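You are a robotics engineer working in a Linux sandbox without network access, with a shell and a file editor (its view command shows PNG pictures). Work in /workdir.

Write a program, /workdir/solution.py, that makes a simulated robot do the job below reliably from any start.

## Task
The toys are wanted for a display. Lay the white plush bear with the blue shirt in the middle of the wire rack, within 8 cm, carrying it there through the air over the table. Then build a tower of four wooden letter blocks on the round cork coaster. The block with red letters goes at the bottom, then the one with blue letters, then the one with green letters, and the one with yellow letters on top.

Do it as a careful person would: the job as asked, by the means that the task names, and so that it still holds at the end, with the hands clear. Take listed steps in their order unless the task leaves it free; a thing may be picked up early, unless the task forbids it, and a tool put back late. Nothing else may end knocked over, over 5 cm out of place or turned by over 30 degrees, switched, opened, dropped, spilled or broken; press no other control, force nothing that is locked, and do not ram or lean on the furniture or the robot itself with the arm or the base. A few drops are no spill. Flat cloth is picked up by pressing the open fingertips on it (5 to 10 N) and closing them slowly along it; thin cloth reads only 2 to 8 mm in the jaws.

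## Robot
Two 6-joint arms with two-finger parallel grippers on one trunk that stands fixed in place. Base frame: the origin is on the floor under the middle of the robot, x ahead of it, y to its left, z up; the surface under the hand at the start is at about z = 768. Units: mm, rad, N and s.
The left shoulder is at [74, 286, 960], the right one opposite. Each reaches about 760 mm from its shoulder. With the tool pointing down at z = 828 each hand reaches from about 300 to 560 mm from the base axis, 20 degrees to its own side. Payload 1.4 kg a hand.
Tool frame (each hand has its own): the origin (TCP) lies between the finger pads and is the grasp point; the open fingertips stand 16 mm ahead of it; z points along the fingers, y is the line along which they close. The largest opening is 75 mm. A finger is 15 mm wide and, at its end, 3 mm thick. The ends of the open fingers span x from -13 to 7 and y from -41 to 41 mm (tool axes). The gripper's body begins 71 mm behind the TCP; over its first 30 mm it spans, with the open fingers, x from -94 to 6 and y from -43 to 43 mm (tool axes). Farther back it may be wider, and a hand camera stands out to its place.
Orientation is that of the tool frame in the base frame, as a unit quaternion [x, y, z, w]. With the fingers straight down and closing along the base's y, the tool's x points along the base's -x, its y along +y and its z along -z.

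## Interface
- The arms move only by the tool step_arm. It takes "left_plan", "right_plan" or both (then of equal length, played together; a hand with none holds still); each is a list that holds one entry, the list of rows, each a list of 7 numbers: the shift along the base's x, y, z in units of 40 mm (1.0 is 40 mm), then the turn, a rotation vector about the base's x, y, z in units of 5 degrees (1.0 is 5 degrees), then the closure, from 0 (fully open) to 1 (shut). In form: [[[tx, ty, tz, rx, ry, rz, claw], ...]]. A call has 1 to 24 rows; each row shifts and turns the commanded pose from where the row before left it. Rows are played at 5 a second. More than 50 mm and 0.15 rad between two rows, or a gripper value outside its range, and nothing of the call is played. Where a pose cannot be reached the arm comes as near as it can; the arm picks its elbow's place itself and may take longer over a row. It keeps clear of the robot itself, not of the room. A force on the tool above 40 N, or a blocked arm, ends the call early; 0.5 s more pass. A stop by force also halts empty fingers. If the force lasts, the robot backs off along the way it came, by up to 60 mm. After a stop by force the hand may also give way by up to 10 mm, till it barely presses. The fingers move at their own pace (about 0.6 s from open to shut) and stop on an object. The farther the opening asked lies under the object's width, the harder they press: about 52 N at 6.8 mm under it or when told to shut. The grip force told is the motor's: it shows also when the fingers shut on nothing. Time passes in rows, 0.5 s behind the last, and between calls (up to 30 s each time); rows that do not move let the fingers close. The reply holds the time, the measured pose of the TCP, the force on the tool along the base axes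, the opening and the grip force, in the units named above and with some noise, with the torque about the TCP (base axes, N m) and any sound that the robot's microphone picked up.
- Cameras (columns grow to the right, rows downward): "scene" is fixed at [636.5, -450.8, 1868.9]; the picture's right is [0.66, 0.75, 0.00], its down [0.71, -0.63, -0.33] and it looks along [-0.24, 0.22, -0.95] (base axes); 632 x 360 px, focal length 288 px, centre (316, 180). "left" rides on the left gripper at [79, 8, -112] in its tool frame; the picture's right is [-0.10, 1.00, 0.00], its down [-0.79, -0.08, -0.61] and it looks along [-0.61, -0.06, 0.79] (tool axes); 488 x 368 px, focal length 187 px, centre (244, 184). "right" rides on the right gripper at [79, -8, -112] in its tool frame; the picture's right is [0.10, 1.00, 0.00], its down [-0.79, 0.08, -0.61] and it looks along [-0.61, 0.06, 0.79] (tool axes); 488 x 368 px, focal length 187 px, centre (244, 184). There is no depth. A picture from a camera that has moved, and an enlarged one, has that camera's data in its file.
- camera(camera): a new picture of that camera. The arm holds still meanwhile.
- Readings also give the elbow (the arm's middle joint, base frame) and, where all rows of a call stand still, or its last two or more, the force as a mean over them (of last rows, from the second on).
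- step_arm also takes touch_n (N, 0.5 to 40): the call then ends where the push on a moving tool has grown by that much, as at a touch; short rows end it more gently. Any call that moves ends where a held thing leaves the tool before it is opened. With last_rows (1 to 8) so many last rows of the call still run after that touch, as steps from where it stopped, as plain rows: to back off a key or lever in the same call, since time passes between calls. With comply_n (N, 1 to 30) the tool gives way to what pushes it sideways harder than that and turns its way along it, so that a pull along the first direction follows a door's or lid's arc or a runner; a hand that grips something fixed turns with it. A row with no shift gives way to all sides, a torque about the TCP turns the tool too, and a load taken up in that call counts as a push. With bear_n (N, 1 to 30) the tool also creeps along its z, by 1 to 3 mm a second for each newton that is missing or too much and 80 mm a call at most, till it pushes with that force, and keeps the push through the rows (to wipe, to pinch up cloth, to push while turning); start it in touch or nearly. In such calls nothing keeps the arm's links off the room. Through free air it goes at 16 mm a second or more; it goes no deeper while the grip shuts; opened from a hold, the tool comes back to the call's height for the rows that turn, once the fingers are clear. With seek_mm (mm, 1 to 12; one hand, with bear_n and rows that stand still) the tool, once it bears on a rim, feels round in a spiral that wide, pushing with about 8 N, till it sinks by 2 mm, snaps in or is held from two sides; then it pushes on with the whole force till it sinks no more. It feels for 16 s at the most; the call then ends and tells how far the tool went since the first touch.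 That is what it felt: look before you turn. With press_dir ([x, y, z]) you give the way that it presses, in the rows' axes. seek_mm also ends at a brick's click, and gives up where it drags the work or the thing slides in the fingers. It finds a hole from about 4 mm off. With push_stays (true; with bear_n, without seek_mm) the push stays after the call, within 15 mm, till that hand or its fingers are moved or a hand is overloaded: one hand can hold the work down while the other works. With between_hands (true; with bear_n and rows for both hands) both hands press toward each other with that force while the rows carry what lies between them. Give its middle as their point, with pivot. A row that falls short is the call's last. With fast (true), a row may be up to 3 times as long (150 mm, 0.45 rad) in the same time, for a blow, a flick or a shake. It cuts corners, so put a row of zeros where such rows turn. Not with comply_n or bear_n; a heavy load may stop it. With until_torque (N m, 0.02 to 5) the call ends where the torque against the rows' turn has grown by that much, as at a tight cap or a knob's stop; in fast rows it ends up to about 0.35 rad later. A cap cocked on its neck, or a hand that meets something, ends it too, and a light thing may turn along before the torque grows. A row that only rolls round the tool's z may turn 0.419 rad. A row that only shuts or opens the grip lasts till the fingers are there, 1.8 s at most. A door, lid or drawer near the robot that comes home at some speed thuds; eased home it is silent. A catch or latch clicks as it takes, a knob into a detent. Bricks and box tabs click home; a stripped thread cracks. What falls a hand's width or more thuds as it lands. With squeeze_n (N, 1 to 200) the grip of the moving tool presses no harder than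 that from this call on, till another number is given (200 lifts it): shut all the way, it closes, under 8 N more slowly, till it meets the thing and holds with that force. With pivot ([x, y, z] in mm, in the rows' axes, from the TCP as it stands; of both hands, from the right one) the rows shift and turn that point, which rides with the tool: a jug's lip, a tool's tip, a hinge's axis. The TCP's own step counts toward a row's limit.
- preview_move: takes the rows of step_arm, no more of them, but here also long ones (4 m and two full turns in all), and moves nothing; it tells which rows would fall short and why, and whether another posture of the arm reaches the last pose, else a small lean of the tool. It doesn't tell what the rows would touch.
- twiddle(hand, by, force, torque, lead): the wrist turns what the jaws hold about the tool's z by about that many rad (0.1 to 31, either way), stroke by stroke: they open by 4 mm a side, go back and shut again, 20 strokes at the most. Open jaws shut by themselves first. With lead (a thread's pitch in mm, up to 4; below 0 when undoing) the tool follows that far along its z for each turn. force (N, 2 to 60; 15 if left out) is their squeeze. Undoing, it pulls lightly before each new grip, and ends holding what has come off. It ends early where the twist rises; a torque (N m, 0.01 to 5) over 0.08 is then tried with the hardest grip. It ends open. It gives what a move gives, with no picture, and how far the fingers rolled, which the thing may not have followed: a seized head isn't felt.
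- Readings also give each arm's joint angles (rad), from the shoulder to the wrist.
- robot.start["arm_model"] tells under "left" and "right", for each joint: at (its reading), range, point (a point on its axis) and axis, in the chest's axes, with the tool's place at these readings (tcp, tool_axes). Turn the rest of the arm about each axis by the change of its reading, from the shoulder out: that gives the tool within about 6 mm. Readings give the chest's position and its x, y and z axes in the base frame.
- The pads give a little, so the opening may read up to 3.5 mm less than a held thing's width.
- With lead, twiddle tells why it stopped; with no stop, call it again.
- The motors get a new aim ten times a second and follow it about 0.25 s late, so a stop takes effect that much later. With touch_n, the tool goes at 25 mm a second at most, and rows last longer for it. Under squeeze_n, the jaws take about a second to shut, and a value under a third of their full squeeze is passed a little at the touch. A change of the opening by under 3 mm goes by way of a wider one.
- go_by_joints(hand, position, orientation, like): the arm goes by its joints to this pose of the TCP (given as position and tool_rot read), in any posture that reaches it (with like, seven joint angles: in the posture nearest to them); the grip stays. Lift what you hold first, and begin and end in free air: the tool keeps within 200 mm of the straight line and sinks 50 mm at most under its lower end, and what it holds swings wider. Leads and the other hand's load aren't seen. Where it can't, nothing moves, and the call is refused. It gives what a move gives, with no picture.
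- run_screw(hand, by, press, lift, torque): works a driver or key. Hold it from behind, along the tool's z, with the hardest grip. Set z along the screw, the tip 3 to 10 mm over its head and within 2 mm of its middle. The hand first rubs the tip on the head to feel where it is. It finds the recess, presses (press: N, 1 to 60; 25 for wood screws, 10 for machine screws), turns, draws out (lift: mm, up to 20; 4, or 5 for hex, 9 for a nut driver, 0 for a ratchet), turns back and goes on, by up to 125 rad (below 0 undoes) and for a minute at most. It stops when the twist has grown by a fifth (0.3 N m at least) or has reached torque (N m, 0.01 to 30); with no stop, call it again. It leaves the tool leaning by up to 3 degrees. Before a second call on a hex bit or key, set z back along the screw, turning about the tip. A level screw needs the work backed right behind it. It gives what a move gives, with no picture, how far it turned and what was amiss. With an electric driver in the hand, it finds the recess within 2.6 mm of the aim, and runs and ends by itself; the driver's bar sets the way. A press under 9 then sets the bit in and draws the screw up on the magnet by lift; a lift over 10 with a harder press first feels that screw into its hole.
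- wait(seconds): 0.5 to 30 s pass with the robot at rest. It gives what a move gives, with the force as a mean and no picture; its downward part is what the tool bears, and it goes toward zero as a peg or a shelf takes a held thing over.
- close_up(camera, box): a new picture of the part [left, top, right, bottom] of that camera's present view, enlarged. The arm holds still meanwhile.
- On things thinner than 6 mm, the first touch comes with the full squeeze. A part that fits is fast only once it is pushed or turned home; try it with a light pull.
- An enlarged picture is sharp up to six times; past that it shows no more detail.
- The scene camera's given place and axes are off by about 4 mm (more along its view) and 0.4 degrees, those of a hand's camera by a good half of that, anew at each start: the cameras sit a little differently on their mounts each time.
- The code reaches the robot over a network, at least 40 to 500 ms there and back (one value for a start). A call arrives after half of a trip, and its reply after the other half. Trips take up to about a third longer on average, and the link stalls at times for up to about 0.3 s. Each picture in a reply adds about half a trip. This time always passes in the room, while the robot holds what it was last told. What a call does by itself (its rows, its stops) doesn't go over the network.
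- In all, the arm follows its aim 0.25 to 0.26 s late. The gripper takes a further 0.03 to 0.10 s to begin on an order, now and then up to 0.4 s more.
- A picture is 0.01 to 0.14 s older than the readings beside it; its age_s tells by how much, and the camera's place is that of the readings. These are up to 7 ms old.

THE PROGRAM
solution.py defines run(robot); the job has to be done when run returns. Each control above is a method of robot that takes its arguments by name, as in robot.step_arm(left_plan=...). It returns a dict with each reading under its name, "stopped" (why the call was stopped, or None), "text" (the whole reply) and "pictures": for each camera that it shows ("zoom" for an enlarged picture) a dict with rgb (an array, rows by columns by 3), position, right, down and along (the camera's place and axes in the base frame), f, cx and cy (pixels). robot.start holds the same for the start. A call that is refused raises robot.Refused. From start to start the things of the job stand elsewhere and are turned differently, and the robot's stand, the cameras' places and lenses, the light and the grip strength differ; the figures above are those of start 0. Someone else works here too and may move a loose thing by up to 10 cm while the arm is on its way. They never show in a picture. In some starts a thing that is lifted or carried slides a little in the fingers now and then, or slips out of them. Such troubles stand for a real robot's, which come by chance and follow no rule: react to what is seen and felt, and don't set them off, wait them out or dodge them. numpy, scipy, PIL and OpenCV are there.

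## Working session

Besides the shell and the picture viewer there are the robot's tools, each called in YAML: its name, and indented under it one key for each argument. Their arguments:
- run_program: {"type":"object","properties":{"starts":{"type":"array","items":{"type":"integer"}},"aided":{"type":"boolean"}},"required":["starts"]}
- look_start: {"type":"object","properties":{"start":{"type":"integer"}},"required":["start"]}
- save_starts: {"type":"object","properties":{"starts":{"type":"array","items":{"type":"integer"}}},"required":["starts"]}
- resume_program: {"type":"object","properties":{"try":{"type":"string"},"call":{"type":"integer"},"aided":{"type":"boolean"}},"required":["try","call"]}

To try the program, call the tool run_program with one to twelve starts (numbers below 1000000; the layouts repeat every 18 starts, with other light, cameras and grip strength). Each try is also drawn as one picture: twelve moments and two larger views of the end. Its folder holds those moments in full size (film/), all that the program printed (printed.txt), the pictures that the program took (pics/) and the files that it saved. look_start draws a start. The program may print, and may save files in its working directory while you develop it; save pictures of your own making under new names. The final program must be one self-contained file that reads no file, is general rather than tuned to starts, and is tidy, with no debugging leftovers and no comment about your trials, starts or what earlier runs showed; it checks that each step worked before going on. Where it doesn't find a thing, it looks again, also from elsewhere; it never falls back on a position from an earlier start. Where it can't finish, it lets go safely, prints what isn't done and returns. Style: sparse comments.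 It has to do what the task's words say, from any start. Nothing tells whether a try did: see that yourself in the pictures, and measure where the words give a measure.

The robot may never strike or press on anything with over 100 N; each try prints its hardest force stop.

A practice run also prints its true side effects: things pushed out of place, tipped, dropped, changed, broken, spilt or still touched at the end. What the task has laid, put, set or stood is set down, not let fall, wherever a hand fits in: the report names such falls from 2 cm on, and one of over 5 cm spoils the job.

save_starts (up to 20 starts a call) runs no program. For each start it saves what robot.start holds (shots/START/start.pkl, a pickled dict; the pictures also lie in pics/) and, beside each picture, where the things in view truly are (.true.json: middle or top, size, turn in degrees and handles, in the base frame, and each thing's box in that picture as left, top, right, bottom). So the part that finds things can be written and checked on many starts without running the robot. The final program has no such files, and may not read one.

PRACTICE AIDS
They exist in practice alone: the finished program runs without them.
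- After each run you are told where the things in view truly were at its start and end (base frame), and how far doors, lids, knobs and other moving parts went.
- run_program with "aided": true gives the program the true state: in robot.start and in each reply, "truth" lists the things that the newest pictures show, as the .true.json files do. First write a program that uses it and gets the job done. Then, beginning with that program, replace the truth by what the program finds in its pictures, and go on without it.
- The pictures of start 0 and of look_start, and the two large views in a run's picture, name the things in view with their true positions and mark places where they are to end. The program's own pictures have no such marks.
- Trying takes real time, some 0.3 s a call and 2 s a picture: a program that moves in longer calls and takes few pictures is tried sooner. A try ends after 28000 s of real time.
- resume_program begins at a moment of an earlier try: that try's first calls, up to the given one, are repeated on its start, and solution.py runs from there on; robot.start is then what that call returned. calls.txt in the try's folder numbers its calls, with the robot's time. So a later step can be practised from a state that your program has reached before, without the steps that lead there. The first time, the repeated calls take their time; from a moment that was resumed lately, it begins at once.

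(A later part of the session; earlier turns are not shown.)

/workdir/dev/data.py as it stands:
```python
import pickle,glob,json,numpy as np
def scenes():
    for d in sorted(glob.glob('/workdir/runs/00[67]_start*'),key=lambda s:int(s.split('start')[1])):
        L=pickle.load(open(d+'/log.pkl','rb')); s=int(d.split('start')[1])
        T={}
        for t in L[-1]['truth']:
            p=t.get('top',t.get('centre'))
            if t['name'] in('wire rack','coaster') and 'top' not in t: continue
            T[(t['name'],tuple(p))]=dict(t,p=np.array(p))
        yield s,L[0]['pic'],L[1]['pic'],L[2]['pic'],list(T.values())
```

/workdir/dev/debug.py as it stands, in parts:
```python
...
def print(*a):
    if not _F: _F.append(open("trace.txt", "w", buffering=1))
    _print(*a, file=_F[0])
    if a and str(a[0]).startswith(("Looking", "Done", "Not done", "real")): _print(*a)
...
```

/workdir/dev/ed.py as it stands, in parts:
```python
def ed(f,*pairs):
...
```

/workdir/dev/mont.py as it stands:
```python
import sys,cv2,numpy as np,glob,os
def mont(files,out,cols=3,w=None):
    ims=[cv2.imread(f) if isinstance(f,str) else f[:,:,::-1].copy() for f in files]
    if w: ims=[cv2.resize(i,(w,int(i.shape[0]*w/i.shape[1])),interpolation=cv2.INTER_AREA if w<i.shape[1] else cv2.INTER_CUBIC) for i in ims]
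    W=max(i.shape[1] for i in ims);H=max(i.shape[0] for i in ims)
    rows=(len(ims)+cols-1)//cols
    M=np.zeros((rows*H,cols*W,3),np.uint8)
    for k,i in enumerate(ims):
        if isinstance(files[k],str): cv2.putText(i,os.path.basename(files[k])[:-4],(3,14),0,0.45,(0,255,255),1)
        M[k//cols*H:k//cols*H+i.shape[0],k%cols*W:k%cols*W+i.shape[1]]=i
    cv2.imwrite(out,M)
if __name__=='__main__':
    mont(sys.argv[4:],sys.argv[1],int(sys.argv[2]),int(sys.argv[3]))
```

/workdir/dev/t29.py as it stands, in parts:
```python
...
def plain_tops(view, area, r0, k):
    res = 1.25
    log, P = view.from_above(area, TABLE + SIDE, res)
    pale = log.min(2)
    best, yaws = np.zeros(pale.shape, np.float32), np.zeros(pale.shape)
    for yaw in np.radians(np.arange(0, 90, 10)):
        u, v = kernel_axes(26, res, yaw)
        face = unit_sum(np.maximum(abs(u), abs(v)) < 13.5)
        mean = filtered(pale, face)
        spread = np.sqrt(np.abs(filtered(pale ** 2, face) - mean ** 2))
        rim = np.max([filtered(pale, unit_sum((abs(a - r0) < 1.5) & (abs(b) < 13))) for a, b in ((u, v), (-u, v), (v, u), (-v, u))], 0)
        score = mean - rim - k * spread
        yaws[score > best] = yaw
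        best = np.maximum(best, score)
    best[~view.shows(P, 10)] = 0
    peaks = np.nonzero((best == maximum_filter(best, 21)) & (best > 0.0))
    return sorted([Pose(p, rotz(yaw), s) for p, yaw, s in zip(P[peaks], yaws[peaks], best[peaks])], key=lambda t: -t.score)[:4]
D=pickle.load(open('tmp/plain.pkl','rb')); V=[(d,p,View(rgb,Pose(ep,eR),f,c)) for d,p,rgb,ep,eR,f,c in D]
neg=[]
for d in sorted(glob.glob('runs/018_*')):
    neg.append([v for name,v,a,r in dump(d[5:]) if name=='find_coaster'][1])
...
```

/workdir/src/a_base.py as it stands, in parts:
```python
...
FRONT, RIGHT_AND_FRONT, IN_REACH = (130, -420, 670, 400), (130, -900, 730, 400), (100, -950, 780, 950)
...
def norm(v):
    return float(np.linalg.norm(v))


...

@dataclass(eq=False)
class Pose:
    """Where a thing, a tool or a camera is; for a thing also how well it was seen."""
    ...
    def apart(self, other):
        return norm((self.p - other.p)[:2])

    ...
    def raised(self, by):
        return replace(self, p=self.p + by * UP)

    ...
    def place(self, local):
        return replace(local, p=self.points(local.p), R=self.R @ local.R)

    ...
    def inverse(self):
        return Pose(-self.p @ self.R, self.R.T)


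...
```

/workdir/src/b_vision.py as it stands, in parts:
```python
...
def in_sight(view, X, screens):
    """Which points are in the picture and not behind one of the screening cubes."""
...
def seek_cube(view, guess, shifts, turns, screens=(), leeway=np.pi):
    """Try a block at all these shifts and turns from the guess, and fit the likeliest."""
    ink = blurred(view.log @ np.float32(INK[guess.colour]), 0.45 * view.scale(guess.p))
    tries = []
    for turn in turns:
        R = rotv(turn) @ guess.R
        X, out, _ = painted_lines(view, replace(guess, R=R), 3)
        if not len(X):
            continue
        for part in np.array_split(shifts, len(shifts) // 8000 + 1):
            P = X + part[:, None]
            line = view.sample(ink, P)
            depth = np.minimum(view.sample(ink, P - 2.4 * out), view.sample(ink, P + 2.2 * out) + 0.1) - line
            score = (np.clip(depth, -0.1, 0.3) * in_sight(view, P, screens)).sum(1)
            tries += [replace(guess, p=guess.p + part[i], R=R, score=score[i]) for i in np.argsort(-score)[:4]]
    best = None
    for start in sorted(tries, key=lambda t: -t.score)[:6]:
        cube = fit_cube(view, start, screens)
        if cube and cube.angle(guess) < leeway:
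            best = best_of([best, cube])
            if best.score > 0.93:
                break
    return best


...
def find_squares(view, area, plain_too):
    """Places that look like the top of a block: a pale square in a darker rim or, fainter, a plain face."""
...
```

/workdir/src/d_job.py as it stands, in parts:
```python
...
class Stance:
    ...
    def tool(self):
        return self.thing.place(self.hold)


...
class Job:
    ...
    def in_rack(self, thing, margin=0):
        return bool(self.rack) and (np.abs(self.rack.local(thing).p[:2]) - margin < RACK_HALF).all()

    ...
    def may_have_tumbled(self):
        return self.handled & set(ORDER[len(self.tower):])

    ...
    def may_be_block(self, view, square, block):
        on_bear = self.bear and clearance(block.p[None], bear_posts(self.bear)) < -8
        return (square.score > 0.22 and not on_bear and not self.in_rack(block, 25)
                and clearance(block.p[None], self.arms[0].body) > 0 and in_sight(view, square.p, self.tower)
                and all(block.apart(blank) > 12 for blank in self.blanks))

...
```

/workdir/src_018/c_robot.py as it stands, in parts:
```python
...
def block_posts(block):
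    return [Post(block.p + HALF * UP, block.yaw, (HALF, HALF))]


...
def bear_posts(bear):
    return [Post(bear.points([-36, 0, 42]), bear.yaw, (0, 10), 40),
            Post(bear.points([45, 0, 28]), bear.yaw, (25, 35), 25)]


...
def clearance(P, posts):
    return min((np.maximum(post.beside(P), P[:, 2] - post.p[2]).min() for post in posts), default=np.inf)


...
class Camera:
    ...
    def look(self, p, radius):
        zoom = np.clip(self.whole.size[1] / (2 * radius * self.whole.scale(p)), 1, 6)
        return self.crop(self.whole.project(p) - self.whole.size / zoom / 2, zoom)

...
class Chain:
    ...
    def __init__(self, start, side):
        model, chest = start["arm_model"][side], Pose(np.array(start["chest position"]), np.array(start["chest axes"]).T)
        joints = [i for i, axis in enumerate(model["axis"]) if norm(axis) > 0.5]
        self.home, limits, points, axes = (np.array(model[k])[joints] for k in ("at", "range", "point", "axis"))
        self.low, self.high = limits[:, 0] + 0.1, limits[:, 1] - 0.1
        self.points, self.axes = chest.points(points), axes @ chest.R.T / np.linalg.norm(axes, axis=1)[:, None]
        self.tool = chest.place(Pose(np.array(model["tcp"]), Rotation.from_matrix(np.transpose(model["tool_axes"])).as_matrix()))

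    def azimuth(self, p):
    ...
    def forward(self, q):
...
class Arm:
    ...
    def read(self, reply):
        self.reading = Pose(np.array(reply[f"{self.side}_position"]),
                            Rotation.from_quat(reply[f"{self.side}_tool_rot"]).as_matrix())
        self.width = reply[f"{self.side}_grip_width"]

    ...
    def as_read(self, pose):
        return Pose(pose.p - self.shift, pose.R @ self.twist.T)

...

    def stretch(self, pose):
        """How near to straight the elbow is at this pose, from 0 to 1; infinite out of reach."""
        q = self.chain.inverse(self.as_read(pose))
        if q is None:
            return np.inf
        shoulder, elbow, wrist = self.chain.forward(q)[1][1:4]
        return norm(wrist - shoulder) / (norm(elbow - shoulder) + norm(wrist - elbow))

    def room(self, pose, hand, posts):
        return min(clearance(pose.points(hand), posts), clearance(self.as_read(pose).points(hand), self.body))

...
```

```bash
cd /workdir && cat src/d_job.py
```

```text
# ---------------------------------------------------------------- the job

@dataclass
class Stance:
    """A way to have the tool at a thing."""
    cost: float
    thing: Pose
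    hold: Pose
    width: float

    @property
    def tool(self):
        return self.thing.place(self.hold)


# Poses of the tool in a thing's frame, each with its cost. Leaning back, the camera cannot see a tower.
BLOCK_HOLDS = [(15 * abs(lean - 0.25), Pose(6 * UP, hand_rot(0, lean))) for lean in (0, 0.12, 0.25, 0.37, 0.5, 0.62)]
BACK_HOLDS = [(-30 * lean, Pose(6 * UP, hand_rot(0, lean))) for lean in (-0.2, -0.4)]
ROLL_HOLDS = [(10, Pose(np.array([8.0, 0, 8]), hand_rot(0, -0.7))), (30, Pose(np.array([-8.0, 0, 8]), hand_rot(0, 0.87)))]
BEAR_HOLDS = [(20 * abs(lean) + 3 * yaw, Pose(np.array([-5.0, 0, 0]), hand_rot(yaw, lean)))
              for lean in (-0.2, 0.1, 0.25, 0.4, 0.55) for yaw in (0, np.pi)]


def turns_of(block, count=4):
    """A block's poses all round, at a cost where they are not square with it."""
    return [(16 * abs(np.sin(2 * a)), block.turned(a)) for a in np.arange(count) * 2 * np.pi / count]


def best_stance(arm, choices, hold, size, posts):
    """The roomiest and easiest way to have the tool, at this hold, on one of a thing's poses."""
    hands = {width: np.vstack(hand_parts(width)) for width in (OPEN, 62, 52)}
    best, least = None, np.inf
    for cost, thing in sorted(choices, key=lambda choice: choice[0]):
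        tool = thing.place(hold)
        cost += 2 * wrap(tool.yaw + np.pi - arm.chain.azimuth(tool.p)) ** 2
        if cost >= least or tool.points(hands[OPEN])[:, 2].min() < TABLE:
            continue
        for height, screens in ((-SIDE, arm.body), (10, posts)):
            cost += max(10 - clearance(arm.camera.sight_line(tool, thing.p + height * UP), screens), 0)
        room, width = max((min(arm.room(tool, hand, posts), (width - size) / 2 + 2, 22), width)
                          for width, hand in hands.items())
        cost += 22 - room + 6 * max(7 - room, 0)
        if room > 0 and cost < least:
            cost += 1200 * max(max(arm.stretch(tool.raised(h)) for h in (0, 50)) - 0.8, 0) ** 2
            if cost < least:
                best, least = Stance(cost, thing, hold, width), cost
    return best


class Job:
    def __init__(self, robot):
        self.scene = Camera(robot, "scene")
        self.arms = [Arm(robot, side) for side in ("left", "right")]
        self.bear = self.rack = self.coaster = None
        self.loose, self.tower, self.blanks = [], [], []
        self.bear_laid, self.handled = False, set()
        self.setbacks, self.chance = 0, np.random.default_rng(0)

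    def posts(self, without=None, above=TABLE):
        kinds = [(self.bear, bear_posts), (self.rack, rack_posts), (self.coaster, coaster_posts)]
        kinds += [(block, block_posts) for block in self.loose + self.tower]
        return [post for thing, shape in kinds if thing and thing is not without
                for post in shape(thing) if post.p[2] > above + 2]

    def park(self):
        for arm in self.arms:
            arm.park(self.posts())

    def in_rack(self, thing, margin=0):
        return bool(self.rack) and (np.abs(self.rack.local(thing).p[:2]) - margin < RACK_HALF).all()

    def missing_colours(self):
        return [colour for colour in ORDER if all(b.colour != colour for b in self.loose + self.tower)]

    def may_have_tumbled(self):
        return self.handled & set(ORDER[len(self.tower):])

    def left_to_do(self):
        steps = [] if self.bear_laid else ["lay the bear in the rack"]
        return steps + [f"stack the {colour} block" for colour in ORDER[len(self.tower):]]

    # ------------------------------------------------------------ finding things

    def views(self, area):
        """Views of the table from the fixed camera and then, while more are asked for, from the hands."""
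        for part in (area, IN_REACH):
            yield self.scene, self.scene.scan(part), part
        for arm in self.arms:
            for azimuth in np.radians([45, -5, -50]) * arm.sign:
                spot = at_height(arm.chain.points[0], TABLE + 230) + rotz(azimuth) @ [390, 0, 0]
                arm.travel(Pose(spot, hand_rot(azimuth, 0.6)), self.posts(), lowest=TABLE + 200)
                self.true_up_nearby(arm)
                yield arm.camera, arm.camera.scan(around(spot, 280)), around(spot, 280)
            arm.park(self.posts())

    def survey(self):
        """Find what the next step needs, with the arms out of the picture."""
        self.park()
        with_bear = not self.bear_laid or len(self.tower) in (0, len(ORDER))
        known, self.loose = self.loose, []
        bear = rack = coaster = None
        placed = []
        for camera, view, area in self.views(RIGHT_AND_FRONT if with_bear else FRONT):
            if view is None:
                continue
            if with_bear:
                self.rack = (rack := rack or find_rack(view, area)) or self.rack
                self.bear = (bear := bear or self.locate_bear(view, area)) or self.bear
            if not self.tower:
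                self.coaster = (coaster := coaster or self.locate_coaster(camera, view, area)) or self.coaster
            placed += self.locate_blocks(camera, view, area, known)
            lost = [name for name, thing in (("bear", bear), ("rack", rack)) if with_bear and not thing]
            lost += [] if coaster or self.tower else ["coaster"]
            lost += [f"{colour} block" for colour in ORDER[len(self.tower):][:1]
                     if all(block.colour not in (colour, None) for block in self.loose)]
            if not lost:
                break
        self.park()
        if self.tower and not self.top_stands(placed):
            raise Setback(f"the {self.tower.pop().colour} block is no longer in its place on the tower")
        if lost:
            raise Setback("not found: " + ", ".join(lost))
        if with_bear and self.bear.apart(self.rack) > (68 if self.tower else 50):
            self.bear_laid = False

    def top_stands(self, placed):
        """Whether the tower's top block is in its place, given where the tower's blocks were seen."""
        top = self.tower[-1]
        seen = [block for block in placed if block.colour == top.colour]
        if seen:
            nearest = min(seen, key=top.apart)
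            if nearest.apart(top) > 9:
                return False
            if nearest.score > 0.7:
                top.p, top.R = at_height(nearest.p, top.p[2]), squared(nearest.R, top.R)
            return True
        return any(block.p[2] > top.p[2] + HALF for block in self.loose) or self.inspect(top)

    def locate_bear(self, view, area):
        bear = find_bear(view, area)
        if bear and self.in_rack(bear):
            bear.p = view.onto(bear.p, bear.p[2] + RACK_FLOOR)
        return bear

    def locate_coaster(self, camera, view, area):
        coaster = find_coaster(view, area)
        if coaster:
            near = camera.look(coaster.p, 70)
            fit = fit_coaster(near, coaster)
            coaster.p = near.onto(fit.p, coaster.p[2]) if fit else coaster.p
        return coaster

    def locate_blocks(self, camera, view, area, known):
        """Add the loose blocks in the view, and tell where it shows blocks of the tower."""
        def lies_at(top, block, within=9):
            return norm((view.onto(top, block.p[2] + HALF) - block.p)[:2]) < within

        placed = []
        for square in find_squares(view, area, bool(self.may_have_tumbled())):
            if any(lies_at(square.p, block, 28) for block in self.loose):
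                continue
            former = next((b for b in self.tower[-1:] + known if lies_at(square.p, b)), None)
            level = former.p[2] if former else self.resting_level(view, square.p)
            block = Pose(view.onto(square.p, level + HALF) - HALF * UP, square.R, square.score)
            near = camera.look(block.p, 45)
            fit = identify(near, block, ORDER)
            if fit:
                top = fit.points(HALF * UP)
                if former in self.tower and fit.colour in self.missing_colours():
                    level += SIDE
                block = Pose(near.onto(top, level + HALF) - HALF * UP, rotz(fit.yaw), fit.score, fit.colour)
            elif former:
                block.colour = former.colour
            if block.colour in ORDER[:len(self.tower)]:
                placed += [block] if former or block.score > 0.85 else []
            elif block.colour in self.missing_colours() or not block.colour and self.may_be_block(view, square, block):
                self.loose.append(block)
        unnamed = [block for block in self.loose if not block.colour][len(self.missing_colours()):]
        self.loose = [block for block in self.loose if block not in unnamed]
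        return placed

    def may_be_block(self, view, square, block):
        on_bear = self.bear and clearance(block.p[None], bear_posts(self.bear)) < -8
        return (square.score > 0.22 and not on_bear and not self.in_rack(block, 25)
                and clearance(block.p[None], self.arms[0].body) > 0 and in_sight(view, square.p, self.tower)
                and all(block.apart(blank) > 12 for blank in self.blanks))

    def resting_level(self, view, top):
        """The height of a block's middle, on the highest thing that would bear it along this line of sight."""
        bases = [(block.raised(HALF), HALF) for block in self.tower[-1:]] + [(self.coaster, COASTER_R)]
        for base, radius in bases:
            if base and norm((view.onto(top, base.p[2] + SIDE) - base.p)[:2]) < radius:
                return base.p[2] + HALF
        return TABLE + HALF

    def others(self, block):
        return [other for other in self.loose + self.tower if other is not block and other.apart(block) < 130]

    def strays(self):
        return [block for block in self.loose if block.apart(self.coaster) < COASTER_R + 8]

    def sight(self, arm, block, reach, leeway=0.35):
        """Find a block in the hand's picture, and put the arm's readings right by it."""
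        seen = seek_standing(arm.camera.look(block.p, reach + 35), block, reach, self.others(block), leeway)
        if seen:
            self.true_up(arm, seen, block)
        return bool(seen)

    def true_up(self, arm, seen, block):
        seen.R = squared(seen.R, block.R)
        if seen.angle(block) > 0.14:
            block.R = seen.R
        pose = block.place(seen.local(arm.pose))
        if abs(pose.p[2] - arm.reading.p[2]) > 24:
            block.p = seen.p
            raise Setback(f"the {block.colour} block lies at another height than it seemed")
        if pose.apart(arm.reading) > 35 + 5 * self.setbacks:
            block.p = seen.p
            raise Setback(f"the {block.colour} block has moved")
        arm.true_up(seen, block)

    def true_up_nearby(self, arm):
        whole = arm.camera.masked(arm.camera.whole)
        shown = [block for block in self.loose + self.tower[-1:]
                 if block.colour and whole.shows(block.points(box_points(*[(-22, 22)] * 3, 50)), 10).all()]
        shown.sort(key=arm.pose.apart)
        return any(self.sight(arm, block, 40 + block.apart(arm.pose) / 10) for block in shown[:2])

    def inspect(self, block):
        """Have the nearer hand see whether a block is there, which one it is and how it lies."""
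        arm = min(self.arms, key=lambda a: norm(a.chain.points[0] - block.p))
        found = False
        for aside in (0, 0.9, -0.9):
            yaw = arm.chain.azimuth(block.p) + aside
            arm.travel(Pose(block.p + 70 * UP - rotz(yaw) @ [30, 0, 0], hand_rot(yaw, 0.35)), self.posts())
            view = arm.camera.look(block.p, 85)
            for colour in [block.colour] if block.colour else self.missing_colours():
                seek = seek_tumbled if colour in self.may_have_tumbled() else seek_standing
                if seen := seek(view, replace(block, colour=colour), 50, self.others(block)):
                    found, block.colour, block.plain = True, colour, seen.plain
                    self.true_up(arm, seen, block)
                    break
            if found and block.plain.any():
                break
        arm.park(self.posts())
        if not found:
            self.blanks.append(block)
        return found

    def block_of(self, colour):
        for block in [b for b in self.loose if not b.colour]:
            if colour in self.missing_colours() and not self.inspect(block):
                self.loose.remove(block)
        for block in self.loose:
            if block.colour == colour:
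                return block
        raise Setback(f"the {colour} block was not where it seemed to be")

    # ------------------------------------------------------------ planning

    def plan(self, thing, poses, goals, holds, size):
        """The arm and stance that best serve both to take the thing up and to set it down."""
        plans = []
        for arm in self.arms:
            for extra, hold in holds:
                pick = best_stance(arm, poses, hold, size, self.posts(thing, thing.p[2] - HALF))
                place = pick and goals and best_stance(arm, goals, hold, size, self.posts(thing, goals[0][1].p[2] - HALF))
                if place:
                    whim = 6 * min(self.setbacks, 3) * self.chance.random()
                    plans.append((pick.cost + place.cost + extra + whim, arm, pick))
        return min(plans, key=lambda plan: plan[0], default=(0, None, None))[1:]

    def free_spots(self, block):
        """Poses for a block on the table before the robot, the cheaper the more room there is round them."""
        spots = grid((320, 370, 420), (-120, -60, 0, 60, 120), (TABLE + HALF,))
        rooms = np.min([post.beside(spots) for post in self.posts(block)], 0)
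        return [(max(80 - room, 0) / 2 + abs(spot[1]) / 30, Pose(spot, rotz(a)))
                for spot, room in zip(spots, rooms) if room > 30 for a in np.arange(8) * np.pi / 4]

    # ------------------------------------------------------------ the bear

    def bear_goals(self, arm_azimuth):
        out = rotz(arm_azimuth)[:, 0]
        middle = self.rack.p + (NECK_Z + 3) * UP
        return [(abs(offset) / 3, Pose(middle + offset * out, rotz(arm_azimuth + turn)))
                for offset in (0, -20, 20) for turn in np.arange(-np.pi, np.pi, np.pi / 8)]

    def lay_bear(self):
        self.bear_laid = False
        nearer = min(self.arms, key=lambda a: norm(a.chain.points[0] - self.rack.p))
        azimuth = nearer.chain.azimuth(self.rack.p)
        arm, stance = self.plan(self.bear, [(0, self.bear)], self.bear_goals(azimuth), BEAR_HOLDS, 52)
        if not arm:
            raise Setback("no way to take the bear to the rack")
        self.take_bear(arm, stance.hold)
        place = best_stance(arm, self.bear_goals(azimuth), stance.hold, 52, self.posts(self.bear, TABLE + 50))
        if not place:
            raise Setback("no room for the hand in the rack")
        arm.travel(place.tool.raised(150), self.posts(self.bear), 20)
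        self.check_rack()
        arm.play([arm.within_reach(place.tool.raised(h)) for h in (125, 100, 75, 60)], 20)
        self.check_rack()
        self.lower(arm, place.tool)
        self.bear, self.bear_laid = place.thing, True

    def take_bear(self, arm, hold):
        arm.grip(OPEN)
        arm.travel(self.bear.place(hold).raised(130), self.posts())
        self.true_up_nearby(arm)
        for height, leeway in ((75, 45), (45, 20), (0, 20)):
            view = arm.camera.look(self.bear.p, 200)
            seen = find_bear(view, around(self.bear.p, 130), self.bear.p[2] - NECK_Z)
            if not seen or seen.apart(self.bear) > leeway or seen.angle(self.bear) > 0.45:
                raise Setback("the bear has moved")
            if height > 45:
                arm.true_up(replace(seen, R=self.bear.R), self.bear)
            arm.approach(arm.within_reach(self.bear.place(hold).raised(height)))
        if not shows_head(arm.camera.look(self.bear.p, 200), self.bear):
            raise Setback("the bear is not between the fingers")
        arm.grip(0)
        if arm.width < 3:
            raise Setback("the fingers missed the bear")
        arm.load = Load(95, 60, arm.pose)
        arm.approach(arm.pose.raised(45))
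        carried = arm.pose.place(hold.inverse())
        if not shows_head(arm.camera.look(carried.p, 200), carried):
            raise Setback("the bear hangs badly")

    def check_rack(self):
        area = around(self.rack.p, 260)
        view = self.scene.scan(area, 0.7)
        if view and self.setbacks < 3 and rack_moved(view, area, self.rack):
            raise Setback("the rack has moved")

    def lower(self, arm, tool):
        """Lower the load by touch, let go and draw the fingers out slowly."""
        if not arm.approach(tool.raised(14), 5, touch=12):
            arm.approach(tool.raised(-2), 2, touch=9)
        arm.grip(OPEN)
        arm.approach(arm.within_reach(arm.pose.raised(60)), 5)

    # ------------------------------------------------------------ the blocks

    def stack(self):
        """Put the next block on the tower, or first see to a block that is in the way or has tumbled."""
        block = self.block_of(ORDER[len(self.tower)])
        first = max(self.strays(), key=lambda b: (round(b.p[2]), b is not block), default=block)
        if (not first.colour or first.colour in self.may_have_tumbled()) and not self.inspect(first):
            raise Setback("a block was not where it seemed to be")
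        if first is not block or block.plain[2] > -0.7:
            return self.set_aside(first)
        if self.tower:
            base, goal = self.tower[-1], self.tower[-1].raised(SIDE)
        else:
            farther = max(self.arms, key=lambda a: norm(a.chain.points[0] - self.coaster.p))
            base, goal = self.coaster, Pose(self.coaster.p + HALF * UP, rotz(farther.chain.azimuth(self.coaster.p)))
        arm, stance = self.plan(block, turns_of(block), turns_of(goal, 16), BLOCK_HOLDS, SIDE)
        if not arm:
            return self.set_aside(block)
        self.take_block(arm, block, stance)
        self.set_on(arm, block, base, goal)

    def set_aside(self, block):
        """Move a block to a free spot, rolling it on the way toward having its letter on top."""
        poses = [(100 * (1 + R[:, 2] @ block.plain), replace(block, R=R)) for R in cube_frames(block.R)]
        goals = self.free_spots(block)
        arm, stance = self.plan(block, poses, goals, BLOCK_HOLDS + BACK_HOLDS + ROLL_HOLDS, SIDE)
        if not arm:
            raise Setback(f"no way to take the {block.colour} block")
        self.take_block(arm, block, stance)
        # A block is easiest to roll while its plain face looks away from the robot.
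        goals = [(cost - 25 * (goal.R @ stance.thing.R.T @ block.plain)[0], goal) for cost, goal in goals]
        place = best_stance(arm, goals, stance.hold, SIDE, self.posts())
        if not place:
            raise Setback(f"no way to set the {block.colour} block down")
        arm.travel(place.tool.raised(35), self.posts())
        self.lower(arm, place.tool)

    def take_block(self, arm, block, stance):
        block.R = stance.thing.R
        arm.grip(stance.width)
        arm.travel(stance.tool.raised(80), self.posts())
        if not self.sight(arm, block, 50):
            colour, block.colour = block.colour, None
            raise Setback(f"the {colour} block is not where it was")
        for _ in range(8):
            tool = block.place(stance.hold)
            miss = arm.pose.p - tool.p
            lined_up = norm(miss[:2]) < 3 and arm.pose.angle(tool) < 0.04
            if miss[2] < 4 and norm(miss[:2]) < 6:
                break
            arm.approach(arm.within_reach(tool.raised(0 if lined_up and miss[2] < 60 or miss[2] < 20 else 42)))
            whole = arm.camera.masked(arm.camera.whole, hand=False)
            in_view = in_sight(whole, painted_lines(whole, block)[0], self.others(block)).sum() > 30
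            if not self.sight(arm, block, 20, 0.1) and in_view:
                raise Setback(f"the {block.colour} block has moved")
        else:
            raise Setback(f"could not line up with the {block.colour} block")
        self.handled.add(block.colour)
        arm.grip(0)
        if not SIDE - 6 < arm.width < SIDE + 4:
            raise Setback(f"the fingers missed the {block.colour} block")
        arm.load = Load(24, 26, arm.pose, arm.pose.local(block))
        arm.load.block.p[1] = 0
        self.loose.remove(block)

    def held(self, arm, view=None):
        """The block in the fingers, as it sits now."""
        view = arm.camera.masked(view or arm.camera.look(arm.pose.points(arm.load.block.p), 50), hand=False)
        guess = arm.pose.place(arm.load.block)
        block = fit_cube(view, guess)
        if not block or block.score < 0.8:
            shifts = grid(np.arange(-16, 17, 1.6), np.arange(-3, 4) * 1.7, np.arange(-16, 25, 1.6)) @ arm.pose.R.T
            turns = np.outer(np.arange(-0.8, 0.81, 0.1), arm.pose.R[:, 1])
            block = best_of([block, seek_cube(view, guess, shifts, turns)])
        if not block:
            raise Setback(f"the {guess.colour} block is not seen in the fingers")
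        block.R = squared(block.R, rotz(arm.pose.yaw + np.pi))
        arm.load.block = arm.pose.local(block)
        return block

    def sight_base(self, arm, view, base, block, reach):
        """Put the arm's readings right by what the held block is to stand on."""
        if base is self.coaster:
            seen = seek_coaster(view, base, reach, [block])
        elif reach > 8:
            seen = seek_standing(view, base, reach, [block])
        else:
            seen = fit_cube(view, base, [block], (10, 0.01))
            if not seen or seen.score < 0.8:
                seen = best_of([seen, seek_standing(view, base, 14, [block], 0.08)])
        if not seen:
            raise Setback("what the block is to stand on is not where it was")
        arm.true_up(seen, base)

    def set_on(self, arm, block, base, goal):
        """Carry the held block over its base, line it up by eye, set it down and check it."""
        posts = self.posts(above=goal.p[2] - HALF)
        place = best_stance(arm, turns_of(goal, 16), arm.load.block.inverse(), SIDE, posts)
        if not place:
            raise Setback("no room for the hand at the tower")
        goal, reach, pushes = place.thing, 22, 0
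        arm.travel(place.tool.raised(38), self.posts(), 35)
        for step in range(16):
            view = arm.camera.look(goal.p, 75 if base is self.coaster else 40 + reach)
            self.sight_base(arm, view, base, self.held(arm, view), reach)
            block, reach = arm.pose.place(arm.load.block), 8
            gap, off = block.p[2] - goal.p[2], block.apart(goal)
            lined_up = off < (1.5 + step / 4 if gap > 8 else 4.5) and block.angle(goal) < 0.04
            if lined_up and (gap < 0.7 or pushes == 3):
                break
            aim = 13 if not lined_up or gap > 22 else 4 if gap > 8 else -1
            pushes = pushes + 1 if aim < 0 else 0
            tool = goal.raised(aim).place(arm.load.block.inverse())
            if not arm.reaches(tool):
                raise Setback("the block has turned too far in the fingers")
            arm.approach(tool if gap > 3 or lined_up else arm.pose.raised(12), 6 if aim > 4 else 2.5)
        else:
            raise Setback("could not line the block up")
        arm.grip(place.width)
        block = Pose(at_height(block.p, goal.p[2]), rotz(block.yaw), colour=block.colour)
        self.tower.append(block)
        arm.approach(arm.pose.raised(45))
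        seen = seek_standing(arm.camera.look(block.p, 50), block, 12)
        if not seen or norm(seen.p - block.p) > 8:
            self.loose.append(self.tower.pop())
            raise Setback(f"the {block.colour} block did not stay where it was set")

    # ------------------------------------------------------------ the whole

    def let_go(self, arm):
        """Put a load back where it came from, or else down where it is, and open the fingers."""
        try:
            if arm.load:
                home = arm.load.home
                arm.travel(home.raised(35), self.posts(None if arm.load.block else self.bear))
                self.lower(arm, home)
        except Setback:
            if arm.load:
                arm.approach(arm.pose.raised(TABLE + HALF - arm.pose.p[2]), 4, touch=6)
        if arm.claw == 1:
            arm.grip(OPEN)

    def step(self):
        """Do the next thing. Tells whether there was any left."""
        for arm in self.arms:
            self.let_go(arm)
        self.survey()
        if not self.bear_laid:
            self.lay_bear()
        elif len(self.tower) < len(ORDER):
            self.stack()
        else:
            return False
        return True


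def run(robot):
    job = Job(robot)
    for _ in range(24):
        to_do = len(job.left_to_do())
        try:
            if not job.step():
                print("Done: the bear lies in the rack and the tower stands on the coaster.")
                return
        except (Setback, robot.Refused) as trouble:
            print(f"Looking again: {trouble}.")
        job.setbacks = 0 if len(job.left_to_do()) < to_do else job.setbacks + 1
        if job.setbacks > 6:
            break
    for arm in job.arms:
        with suppress(Setback, robot.Refused):
            job.let_go(arm)
        with suppress(Setback, robot.Refused):
            arm.park(job.posts())
    print("Not done: " + (", ".join(job.left_to_do()) or "the last check") + ".")
```

```bash
cd /workdir && cat dev/ed.py dev/build.sh dev/t12.py dev/sum.py dev/stress.py dev/stress2.py; ls runs | tail -30
```

```text
def ed(f,*pairs):
    f='/workdir/src/'+{'a':'a_base','b':'b_vision','c':'c_robot','d':'d_job'}[f]+'.py'; s=open(f).read()
    for a,b in pairs:
        if isinstance(a,tuple):
            i=s.index(a[0]); j=s.index(a[1],i); s=s[:i]+b+s[j:]
        else:
            assert s.count(a)==1,(s.count(a),a); s=s.replace(a,b)
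    open(f,'w').write(s)
#!/bin/sh
cd /workdir; cat src/*.py > solution.py; [ "$1" = final ] || cat dev/debug.py >> solution.py; python3 -c "exec(compile(open('solution.py').read(),'s','exec'))"
exec(open('dev/load.py').read())
import types
for s,w,b,r,T in scenes():
    st=pickle.load(open(f'shots/{s%18}/start.pkl','rb'))
    j=Job(types.SimpleNamespace(start=st)); tr=lambda n:[t for t in T if t['name']==n]
    t=tr('wire rack')[0]; j.rack=Pose(t['p'],rotz(np.radians(t['yaw']))); j.bear=Pose(tr('plush toy')[0]['p'],rotz(0.9)); j.coaster=Pose(tr('coaster')[0]['p'],np.eye(3))
    B={tuple(t['p']):t for t in tr('letter block')}
    j.loose=[Pose(t['p'],rotz(np.radians(t['yaw'])),colour=c) for t,c in zip(B.values(),ORDER)]
    t0=time.time()
    az=j.arms[1].chain.azimuth(j.rack.p); arm,stn=j.plan(j.bear,[(0,j.bear)],j.bear_goals(az),BEAR_HOLDS,52)
    lean=lambda stn: round(np.degrees(np.arccos(-stn.hold.R[2,2])))
    pl=best_stance(arm,j.bear_goals(az),stn.hold,52,j.posts(j.bear,TABLE+50))
    o=f'{s} bear {arm.side} {lean(stn)} c{stn.cost:.0f}/{pl.cost:.0f} off{pl.thing.apart(j.rack):.0f} {time.time()-t0:.1f}s |'
    j.bear=pl.thing
    far=max(j.arms,key=lambda a:norm(a.chain.points[0]-j.coaster.p)); goal=Pose(j.coaster.p+HALF*UP,rotz(far.chain.azimuth(j.coaster.p)))
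    for bl in list(j.loose):
        arm,stn=j.plan(bl,turns_of(bl),turns_of(goal,16),BLOCK_HOLDS,SIDE)
        if arm: pl=best_stance(arm,turns_of(goal,16),stn.hold,SIDE,j.posts(bl,goal.p[2]-HALF)); tw=np.degrees(wrap(pl.thing.yaw-goal.yaw,np.pi/2)); goal=pl.thing
        o+=f' {arm.side[0]} {lean(stn)} c{stn.cost:.0f} w{stn.width:.0f} p{pl.cost:.0f} t{tw:.0f} |' if arm else ' NONE |'
        j.loose.remove(bl); j.tower.append(goal); goal=goal.raised(SIDE)
    print(o,'%.1f'%(time.time()-t0))
import sys,glob,re,numpy as np
f=lambda s:np.array(s.split(),float)
for d in sorted(glob.glob(f'/workdir/runs/{sys.argv[1]}_*')):
    L=open(d+'/trace.txt').read().split('\n'); o=[]; last={}; pend=None; held=[]; sl=[]
    for i,l in enumerate(L):
        m=re.search(r'identify.*-> <(\w+) \[(.*?)\]',l)
        if m:
            p=f(m[2])[:2]
            if pend==m[1] and m[1] in last: o[-1]+=' (%.0f mm)'%np.linalg.norm(p-last[m[1]]); pend=None
            last[m[1]]=p
        if l.startswith(('Looking','Not done','Traceback','>> inspect','>> set_aside')) or re.search('(?i)sound|heard',l) or ('stopped' in l and 'as was asked' not in l):
            o.append(f'{i+1}:'+l[:200].replace('Looking again: ','')); m=re.search(r'the (\w+) block',l); pend=m and m[1]
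        if l.startswith('>> set_on'): held=[]; sl.append(0)
        m=re.search(r'held view.* yaw\S+ tilt(\S+) .*in tool \[(.*?)\]',l)
        if m and sl: held.append(f(m[2])); sl[-1]=round(float(np.ptp(held,axis=0).max()),1)
    print(d.split('/')[-1][4:],'slide',sl,' | '.join(o))


# ======== stress hooks
_rng = np.random.default_rng(int(abs(time.time() * 1000)) % 10 ** 6)
_S = dict(armed=None, done=set(), blind=None)
def _arm_drop(name, p):
    f = getattr(Job, name)
    def g(s, *a):
        key = a[1].colour if name == "set_on" else "bear"
        if key not in _S["done"] and _rng.random() < p:
            _S["armed"] = [int(_rng.choice([0, 0, 1])) + (0 if name == "set_on" else 1), key]
        _S["done"].add(key)
        try: return f(s, *a)
        finally: _S["armed"] = None
    setattr(Job, name, g)
_arm_drop("set_on", 0.5); _arm_drop("lay_bear", 0.7)
_step = _Spy.step_arm
def _st(s, **k):
    key = "left_plan" if "left_plan" in k else "right_plan"; rows = k[key][0]
    if _S["armed"] and rows[0][6] == 1 and np.abs(np.array(rows)[:, :3]).sum() > 0.02:
        if _S["armed"][0] == 0:
            i = int(_rng.integers(len(rows))); print("Looking: DROP", _S["armed"][1], "at row", i, "of", len(rows)); _S["armed"] = None
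            if i: _step(s, **{key: [rows[:i]]})
            s.r.step_arm(**{key: [[[0] * 6 + [0.2]] * 2]}); s.r.step_arm(**{key: [[[0] * 6 + [1]] * 3]})
            return _step(s, **{key: [rows[i:]]})
        _S["armed"][0] -= 1
    return _step(s, **k)
_Spy.step_arm = _st


# ======== stress hooks: turn blocks over on purpose
_rng = np.random.default_rng(int(abs(time.time() * 1000)) % 10 ** 6)
_E = {c: int(n) for c, n in zip(_rng.permutation(ORDER), (1, 2, 0, 0))}
_stack = Job.stack
def _evil(self):
    colour = ORDER[len(self.tower)]
    if not _E[colour]: return _stack(self)
    block = self.block_of(colour)
    if colour in self.handled: self.inspect(block)
    print("Looking: TURN OVER", colour, block.plain)
    poses = [(200 * (1 - R[:, 2] @ block.plain) + 30 * _rng.random(), replace(block, R=R)) for R in cube_frames(block.R)]
    goals = [(c + 15 * _rng.random(), g) for c, g in self.free_spots(block)]
    arm, stance = self.plan(block, poses, goals, ROLL_HOLDS, SIDE)
    if arm:
        self.take_block(arm, block, stance)
        place = best_stance(arm, goals, stance.hold, SIDE, self.posts())
        arm.travel(place.tool.raised(35), self.posts()); self.lower(arm, place.tool)
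    _E[colour] -= 1; self.setbacks = -1
Job.stack = _evil
016_start107
016_start108
016_start109
016_start110
016_start111
017_start112
018_start113
018_start114
018_start115
018_start116
018_start117
018_start118
018_start119
018_start120
018_start121
018_start122
018_start123
018_start124
019_start125
019_start126
019_start127
019_start128
019_start129
019_start130
020_start131
020_start132
020_start133
020_start134
020_start135
020_start136
```

```bash
cd /workdir && cat dev/debug.py dev/load.py dev/t27.py; python3 - <<'E'
import pickle
s=pickle.load(open('shots/0/start.pkl','rb'))
print(s['arm_model']['left']['range'], s['arm_model']['left']['at'])
E
```

```text
# ======== development tracing
import pickle, time, functools, traceback
np.set_printoptions(precision=1, suppress=True, linewidth=170)
Pose.__repr__ = lambda s: "<%s %s yaw%.0f tilt%.1f s%.2f>" % ((s.colour or "") + ("" if s.plain[2] < -0.7 else " plain%s" % s.plain), s.p, np.degrees(s.yaw), np.degrees(np.arccos(min(1, abs(s.R[2, 2])))), s.score)
Arm.__repr__ = lambda s: s.side
View.__repr__ = lambda s: "view%d" % getattr(s, "n", -1)
Stance.__repr__ = lambda s: "Stance(%.1f %s w%.0f)" % (s.cost, s.tool, s.width)
_print = print; _F = []
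def print(*a):
    if not _F: _F.append(open("trace.txt", "w", buffering=1))
    _print(*a, file=_F[0])
    if a and str(a[0]).startswith(("Looking", "Done", "Not done", "real")): _print(*a)
_N = [0]; _T = [0.0]; _DUMP = []
def _short(a):
    return "[%d]" % len(a) if isinstance(a, (list, np.ndarray)) and len(a) > 3 else repr(a)
def _trace(owner, name, dump=False, quiet=False):
    f = getattr(owner, name) if owner else globals()[name]
    @functools.wraps(f)
    def g(*a, **k):
        args = copy.deepcopy([x for x in a if not isinstance(x, View)]) if dump else None
        if owner is Job and not quiet: print(">>", name, *[_short(x) for x in a[1:]])
        r = f(*a, **k)
        if owner is not Job or r is not None: print("   %s%s" % ("<< " if owner is Job else "", name), *[_short(x) for x in a[(1 if owner else 0):][:3]], "->", r)
        if dump:
            v = a[0]; _DUMP.append((name, getattr(v, "n", -1), cv2.imencode(".png", v.rgb)[1], cv2.imencode(".png", v.hidden)[1], (v.eye.p, v.eye.R, v.f, v.centre), _plain(args), _plain(r)))
        return r
    setattr(owner, name, g) if owner else globals().__setitem__(name, g)
def _plain(x):
    if isinstance(x, Pose): return dict(p=x.p, R=x.R, score=x.score, colour=x.colour, plain=x.plain)
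    if isinstance(x, (list, tuple)): return [_plain(y) for y in x]
    return x
_crop = Camera.crop
def _c(s, *a):
    v = _crop(s, *a); _N[0] += 1; v.n = _N[0]; return v
Camera.crop = _c
for n in ("seek_standing", "seek_coaster", "find_rack", "rack_moved", "find_bear", "find_coaster", "shows_head", "identify", "seek_tumbled"): _trace(None, n, True)
for n in ("survey", "lay_bear", "take_bear", "stack", "take_block", "set_on", "set_aside", "inspect", "lower"): _trace(Job, n)
for n in ("plan",): _trace(Job, n, quiet=True)
_held = Job.held
def _h(s, arm, view=None):
    try:
        r = _held(s, arm, view); print("   held", view, r, "in tool", arm.load.block.p); return r
    finally:
        if view: _DUMP.append(("held", view.n, cv2.imencode(".png", view.rgb)[1], cv2.imencode(".png", view.hidden)[1], (view.eye.p, view.eye.R, view.f, view.centre), _plain([arm.pose.place(arm.load.block), arm.pose]), None))
Job.held = _h
_tu = Arm.true_up
def _t(s, seen, known):
    d = known.p - seen.p; a = np.degrees(logr(known.R @ seen.R.T)); _tu(s, seen, known)
    print("   true_up d", d, a, "s%.2f" % seen.score, "shift", s.shift, "twist", np.degrees(logr(s.twist)), *(("held", s.pose.place(s.load.block)) if s.load and s.load.block else ("tool", s.pose)))
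Arm.true_up = _t
class _Spy:
    def __init__(s, r): s.r = r; s.start = r.start; s.Refused = r.Refused; s.calls = 0
    def close_up(s, **k): s.calls += 1; return s.r.close_up(**k)
    def step_arm(s, **k):
        s.calls += 1
        r = s.r.step_arm(**k); side = "left" if "left_plan" in k else "right"
        print("   #%d move t=%.1f %s rows %d at %s w %.1f F %s" % (s.calls, r["t"], side, len(k[side + "_plan"][0]), r[side + "_position"], r[side + "_grip_width"], r[side + "_force"]), r["stopped"] or "",
              *[l for l in r["text"].split("\n") if any(w in l.lower() for w in ("sound", "heard", "short", "reach", "command"))])
        return r
_run = run
def run(robot):
    t0 = time.time(); c0 = time.process_time()
    try: _run(_Spy(robot))
    finally:
        pickle.dump(_DUMP, open("dump.pkl", "wb")); print("real %.0f s, cpu %.0f s, %d pictures" % (time.time() - t0, time.process_time() - c0, _N[0]))
import sys,glob,time,pickle
sys.path[:0]=['/workdir/dev']
from mont import mont
from data import *
for f in sorted(glob.glob('/workdir/src/*.py')): exec(compile(open(f).read(),f,'exec'))
np.set_printoptions(precision=1,suppress=True,linewidth=200)
def unplain(x):
    if isinstance(x,dict): return Pose(**x)
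    if isinstance(x,list): return [unplain(y) for y in x]
    return x
def dump(run):
    d=glob.glob(f'/workdir/runs/{run}*')[0]
    for name,n,rgb,hid,(p,R,f,c),args,r in pickle.load(open(d+'/dump.pkl','rb')):
        v=View(cv2.imdecode(rgb,1),Pose(p,R),f,c); v.hidden=cv2.imdecode(hid,0); v.n=n
        yield name,v,unplain(args),unplain(r)
def drawn(v,cubes=(),col=(0,255,255)):
    im=v.rgb.copy(); im[cv2.morphologyEx(v.hidden,cv2.MORPH_GRADIENT,np.ones((2,2)))>0]=(255,0,255)
    for c in cubes:
        if isinstance(c,Pose) and c.colour:
            for u in v.project(painted_lines(v,c)[0]): cv2.circle(im,tuple(int(round(x)) for x in u),1,col,-1)
    cv2.putText(im,str(v.n),(3,16),0,0.6,(255,255,255),2)
    return im
exec(open('dev/load.py').read())
import types
rng=np.random.default_rng(1)
for s,w,b,r,T in list(scenes())[int(sys.argv[1])::4]:
    st=pickle.load(open(f'shots/{s%18}/start.pkl','rb'))
    j=Job(types.SimpleNamespace(start=st)); tr=lambda n:[t for t in T if t['name']==n]
    t=tr('wire rack')[0]; j.rack=Pose(t['p'],rotz(np.radians(t['yaw']))); j.bear=Pose(j.rack.p+30*UP,rotz(0.9)); j.coaster=Pose(tr('coaster')[0]['p'],np.eye(3))
    B={tuple(t['p']):t for t in tr('letter block')}
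    j.loose=[Pose(t['p'],rotz(np.radians(t['yaw'])),colour=c) for t,c in zip(B.values(),ORDER)]
    j.loose.pop(0); j.tower=[Pose(j.coaster.p+HALF*UP,np.eye(3),colour='red')]
    b0=j.loose[0]; o=f'{s} {b0.p[:2]}'
    for way in (UP,*b0.R.T[:2],*-b0.R.T[:2]):
      bl=j.loose[0]=replace(b0,plain=way); o+=' |'
      for k in range(4):
        poses = [(60 * (1 + R[:, 2] @ bl.plain), replace(bl, R=R)) for R in cube_frames(bl.R)]; goals=j.free_spots(bl)
        arm,stn=j.plan(bl,poses,goals,BLOCK_HOLDS+BACK_HOLDS+ROLL_HOLDS,SIDE)
        if not arm: o+=' NONE'; break
        goals = [(cost - 25 * (goal.R @ stn.thing.R.T @ bl.plain)[0], goal) for cost, goal in goals]
        pl=best_stance(arm,goals,stn.hold,SIDE,j.posts(bl))
        o+=f' {arm.side[0]}{"R" if stn.thing.R[2,2]<0.5 else "f"}{np.degrees(np.arccos(-stn.tool.R[2,2])):.0f}'
        bl=j.loose[0]=replace(pl.thing,colour='blue',plain=pl.thing.R@stn.thing.R.T@bl.plain)
        if bl.plain[2]<-0.7: o+=' ok'; break
    print(o,flush=True)
[[-2.58309, 3.01942], [-1.53589, 2.05949], [0.0, 0.0], [0.03491, 3.05433], [-1.53589, 1.53589], [0.03491, 3.10669], [-2.05949, 2.05949]] [0.79535, 0.34331, 0.0, 1.50186, 1.28788, 1.57656, 0.79133]
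```

```bash
cd /workdir && cp -r src src_020 && python3 - <<'E'
exec(open('/workdir/dev/ed.py').read())
ed('c',(('    def stretch(self, pose):','    def room(self'),'''    def strain(self, pose):
        """The cost of a pose with the elbow nearly straight or the wrist near its stop; infinite out of reach."""
        q = self.chain.inverse(self.as_read(pose))
        if q is None:
            return np.inf
        shoulder, elbow, wrist = self.chain.forward(q)[1][1:4]
        stretch = norm(wrist - shoulder) / (norm(elbow - shoulder) + norm(wrist - elbow))
        return 1200 * max(stretch - 0.8, 0) ** 2 + 500 * max(abs(q[-1]) - self.chain.high[-1] + 0.2, 0)

'''),
('''        model, chest = start["arm_model"][side], Pose(np.array(start["chest position"]), np.array(start["chest axes"]).T)
''','''        model = start["arm_model"][side]
        chest = Pose(np.array(start["chest position"]), np.array(start["chest axes"]).T)
'''),
('''        self.tool = chest.place(Pose(np.array(model["tcp"]), Rotation.from_matrix(np.transpose(model["tool_axes"])).as_matrix()))
''','''        tool_axes = Rotation.from_matrix(np.transpose(model["tool_axes"]))
        self.tool = chest.place(Pose(np.array(model["tcp"]), tool_axes.as_matrix()))
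'''))
ed('d',('''cost += 1200 * max(max(arm.stretch(tool.raised(h)) for h in (0, 50)) - 0.8, 0) ** 2''','''cost += max(arm.strain(tool.raised(h)) for h in (0, 50))'''),
('''        placed = []
        for square in find_squares(view, area, bool(self.may_have_tumbled())):
''','''        placed = []
        squares = find_squares(view, area, bool(self.may_have_tumbled()))
        for square in [square for square in squares if not self.in_rack(square)][:6]:
'''),
(('    def may_be_block(self','    def resting_level'),'''    def may_be_block(self, view, square, block):
        """Whether a square whose paint was not made out is worth a closer look."""
        taken = self.arms[0].body + [post for other in self.tower[:1] for post in block_posts(other)]
        on_bear = self.bear and clearance(block.p[None], bear_posts(self.bear)) < -8
        return (square.score > (0.19 if self.may_have_tumbled() else 0.22) and inside(block.p, FRONT)
                and not on_bear and not self.in_rack(block, 25) and clearance(block.p[None], taken) > 10
                and in_sight(view, square.p, self.tower) and all(block.apart(blank) > 12 for blank in self.blanks))

'''))
ed('b',('key=lambda t: -t.score)[:6]\n\n\ndef identify','key=lambda t: -t.score)\n\n\ndef identify'))
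ed('a',('''@dataclass(eq=False)
class Pose:''','''def inside(p, area):
    return area[0] < p[0] < area[2] and area[1] < p[1] < area[3]


@dataclass(eq=False)
class Pose:'''))
E
grep -n "in_rack" src/*.py
```

```text
src/d_job.py:69:    def in_rack(self, thing, margin=0):
src/d_job.py:141:        if bear and self.in_rack(bear):
src/d_job.py:160:        for square in [square for square in squares if not self.in_rack(square)][:6]:
src/d_job.py:188:                and not on_bear and not self.in_rack(block, 25) and clearance(block.p[None], taken) > 10
```

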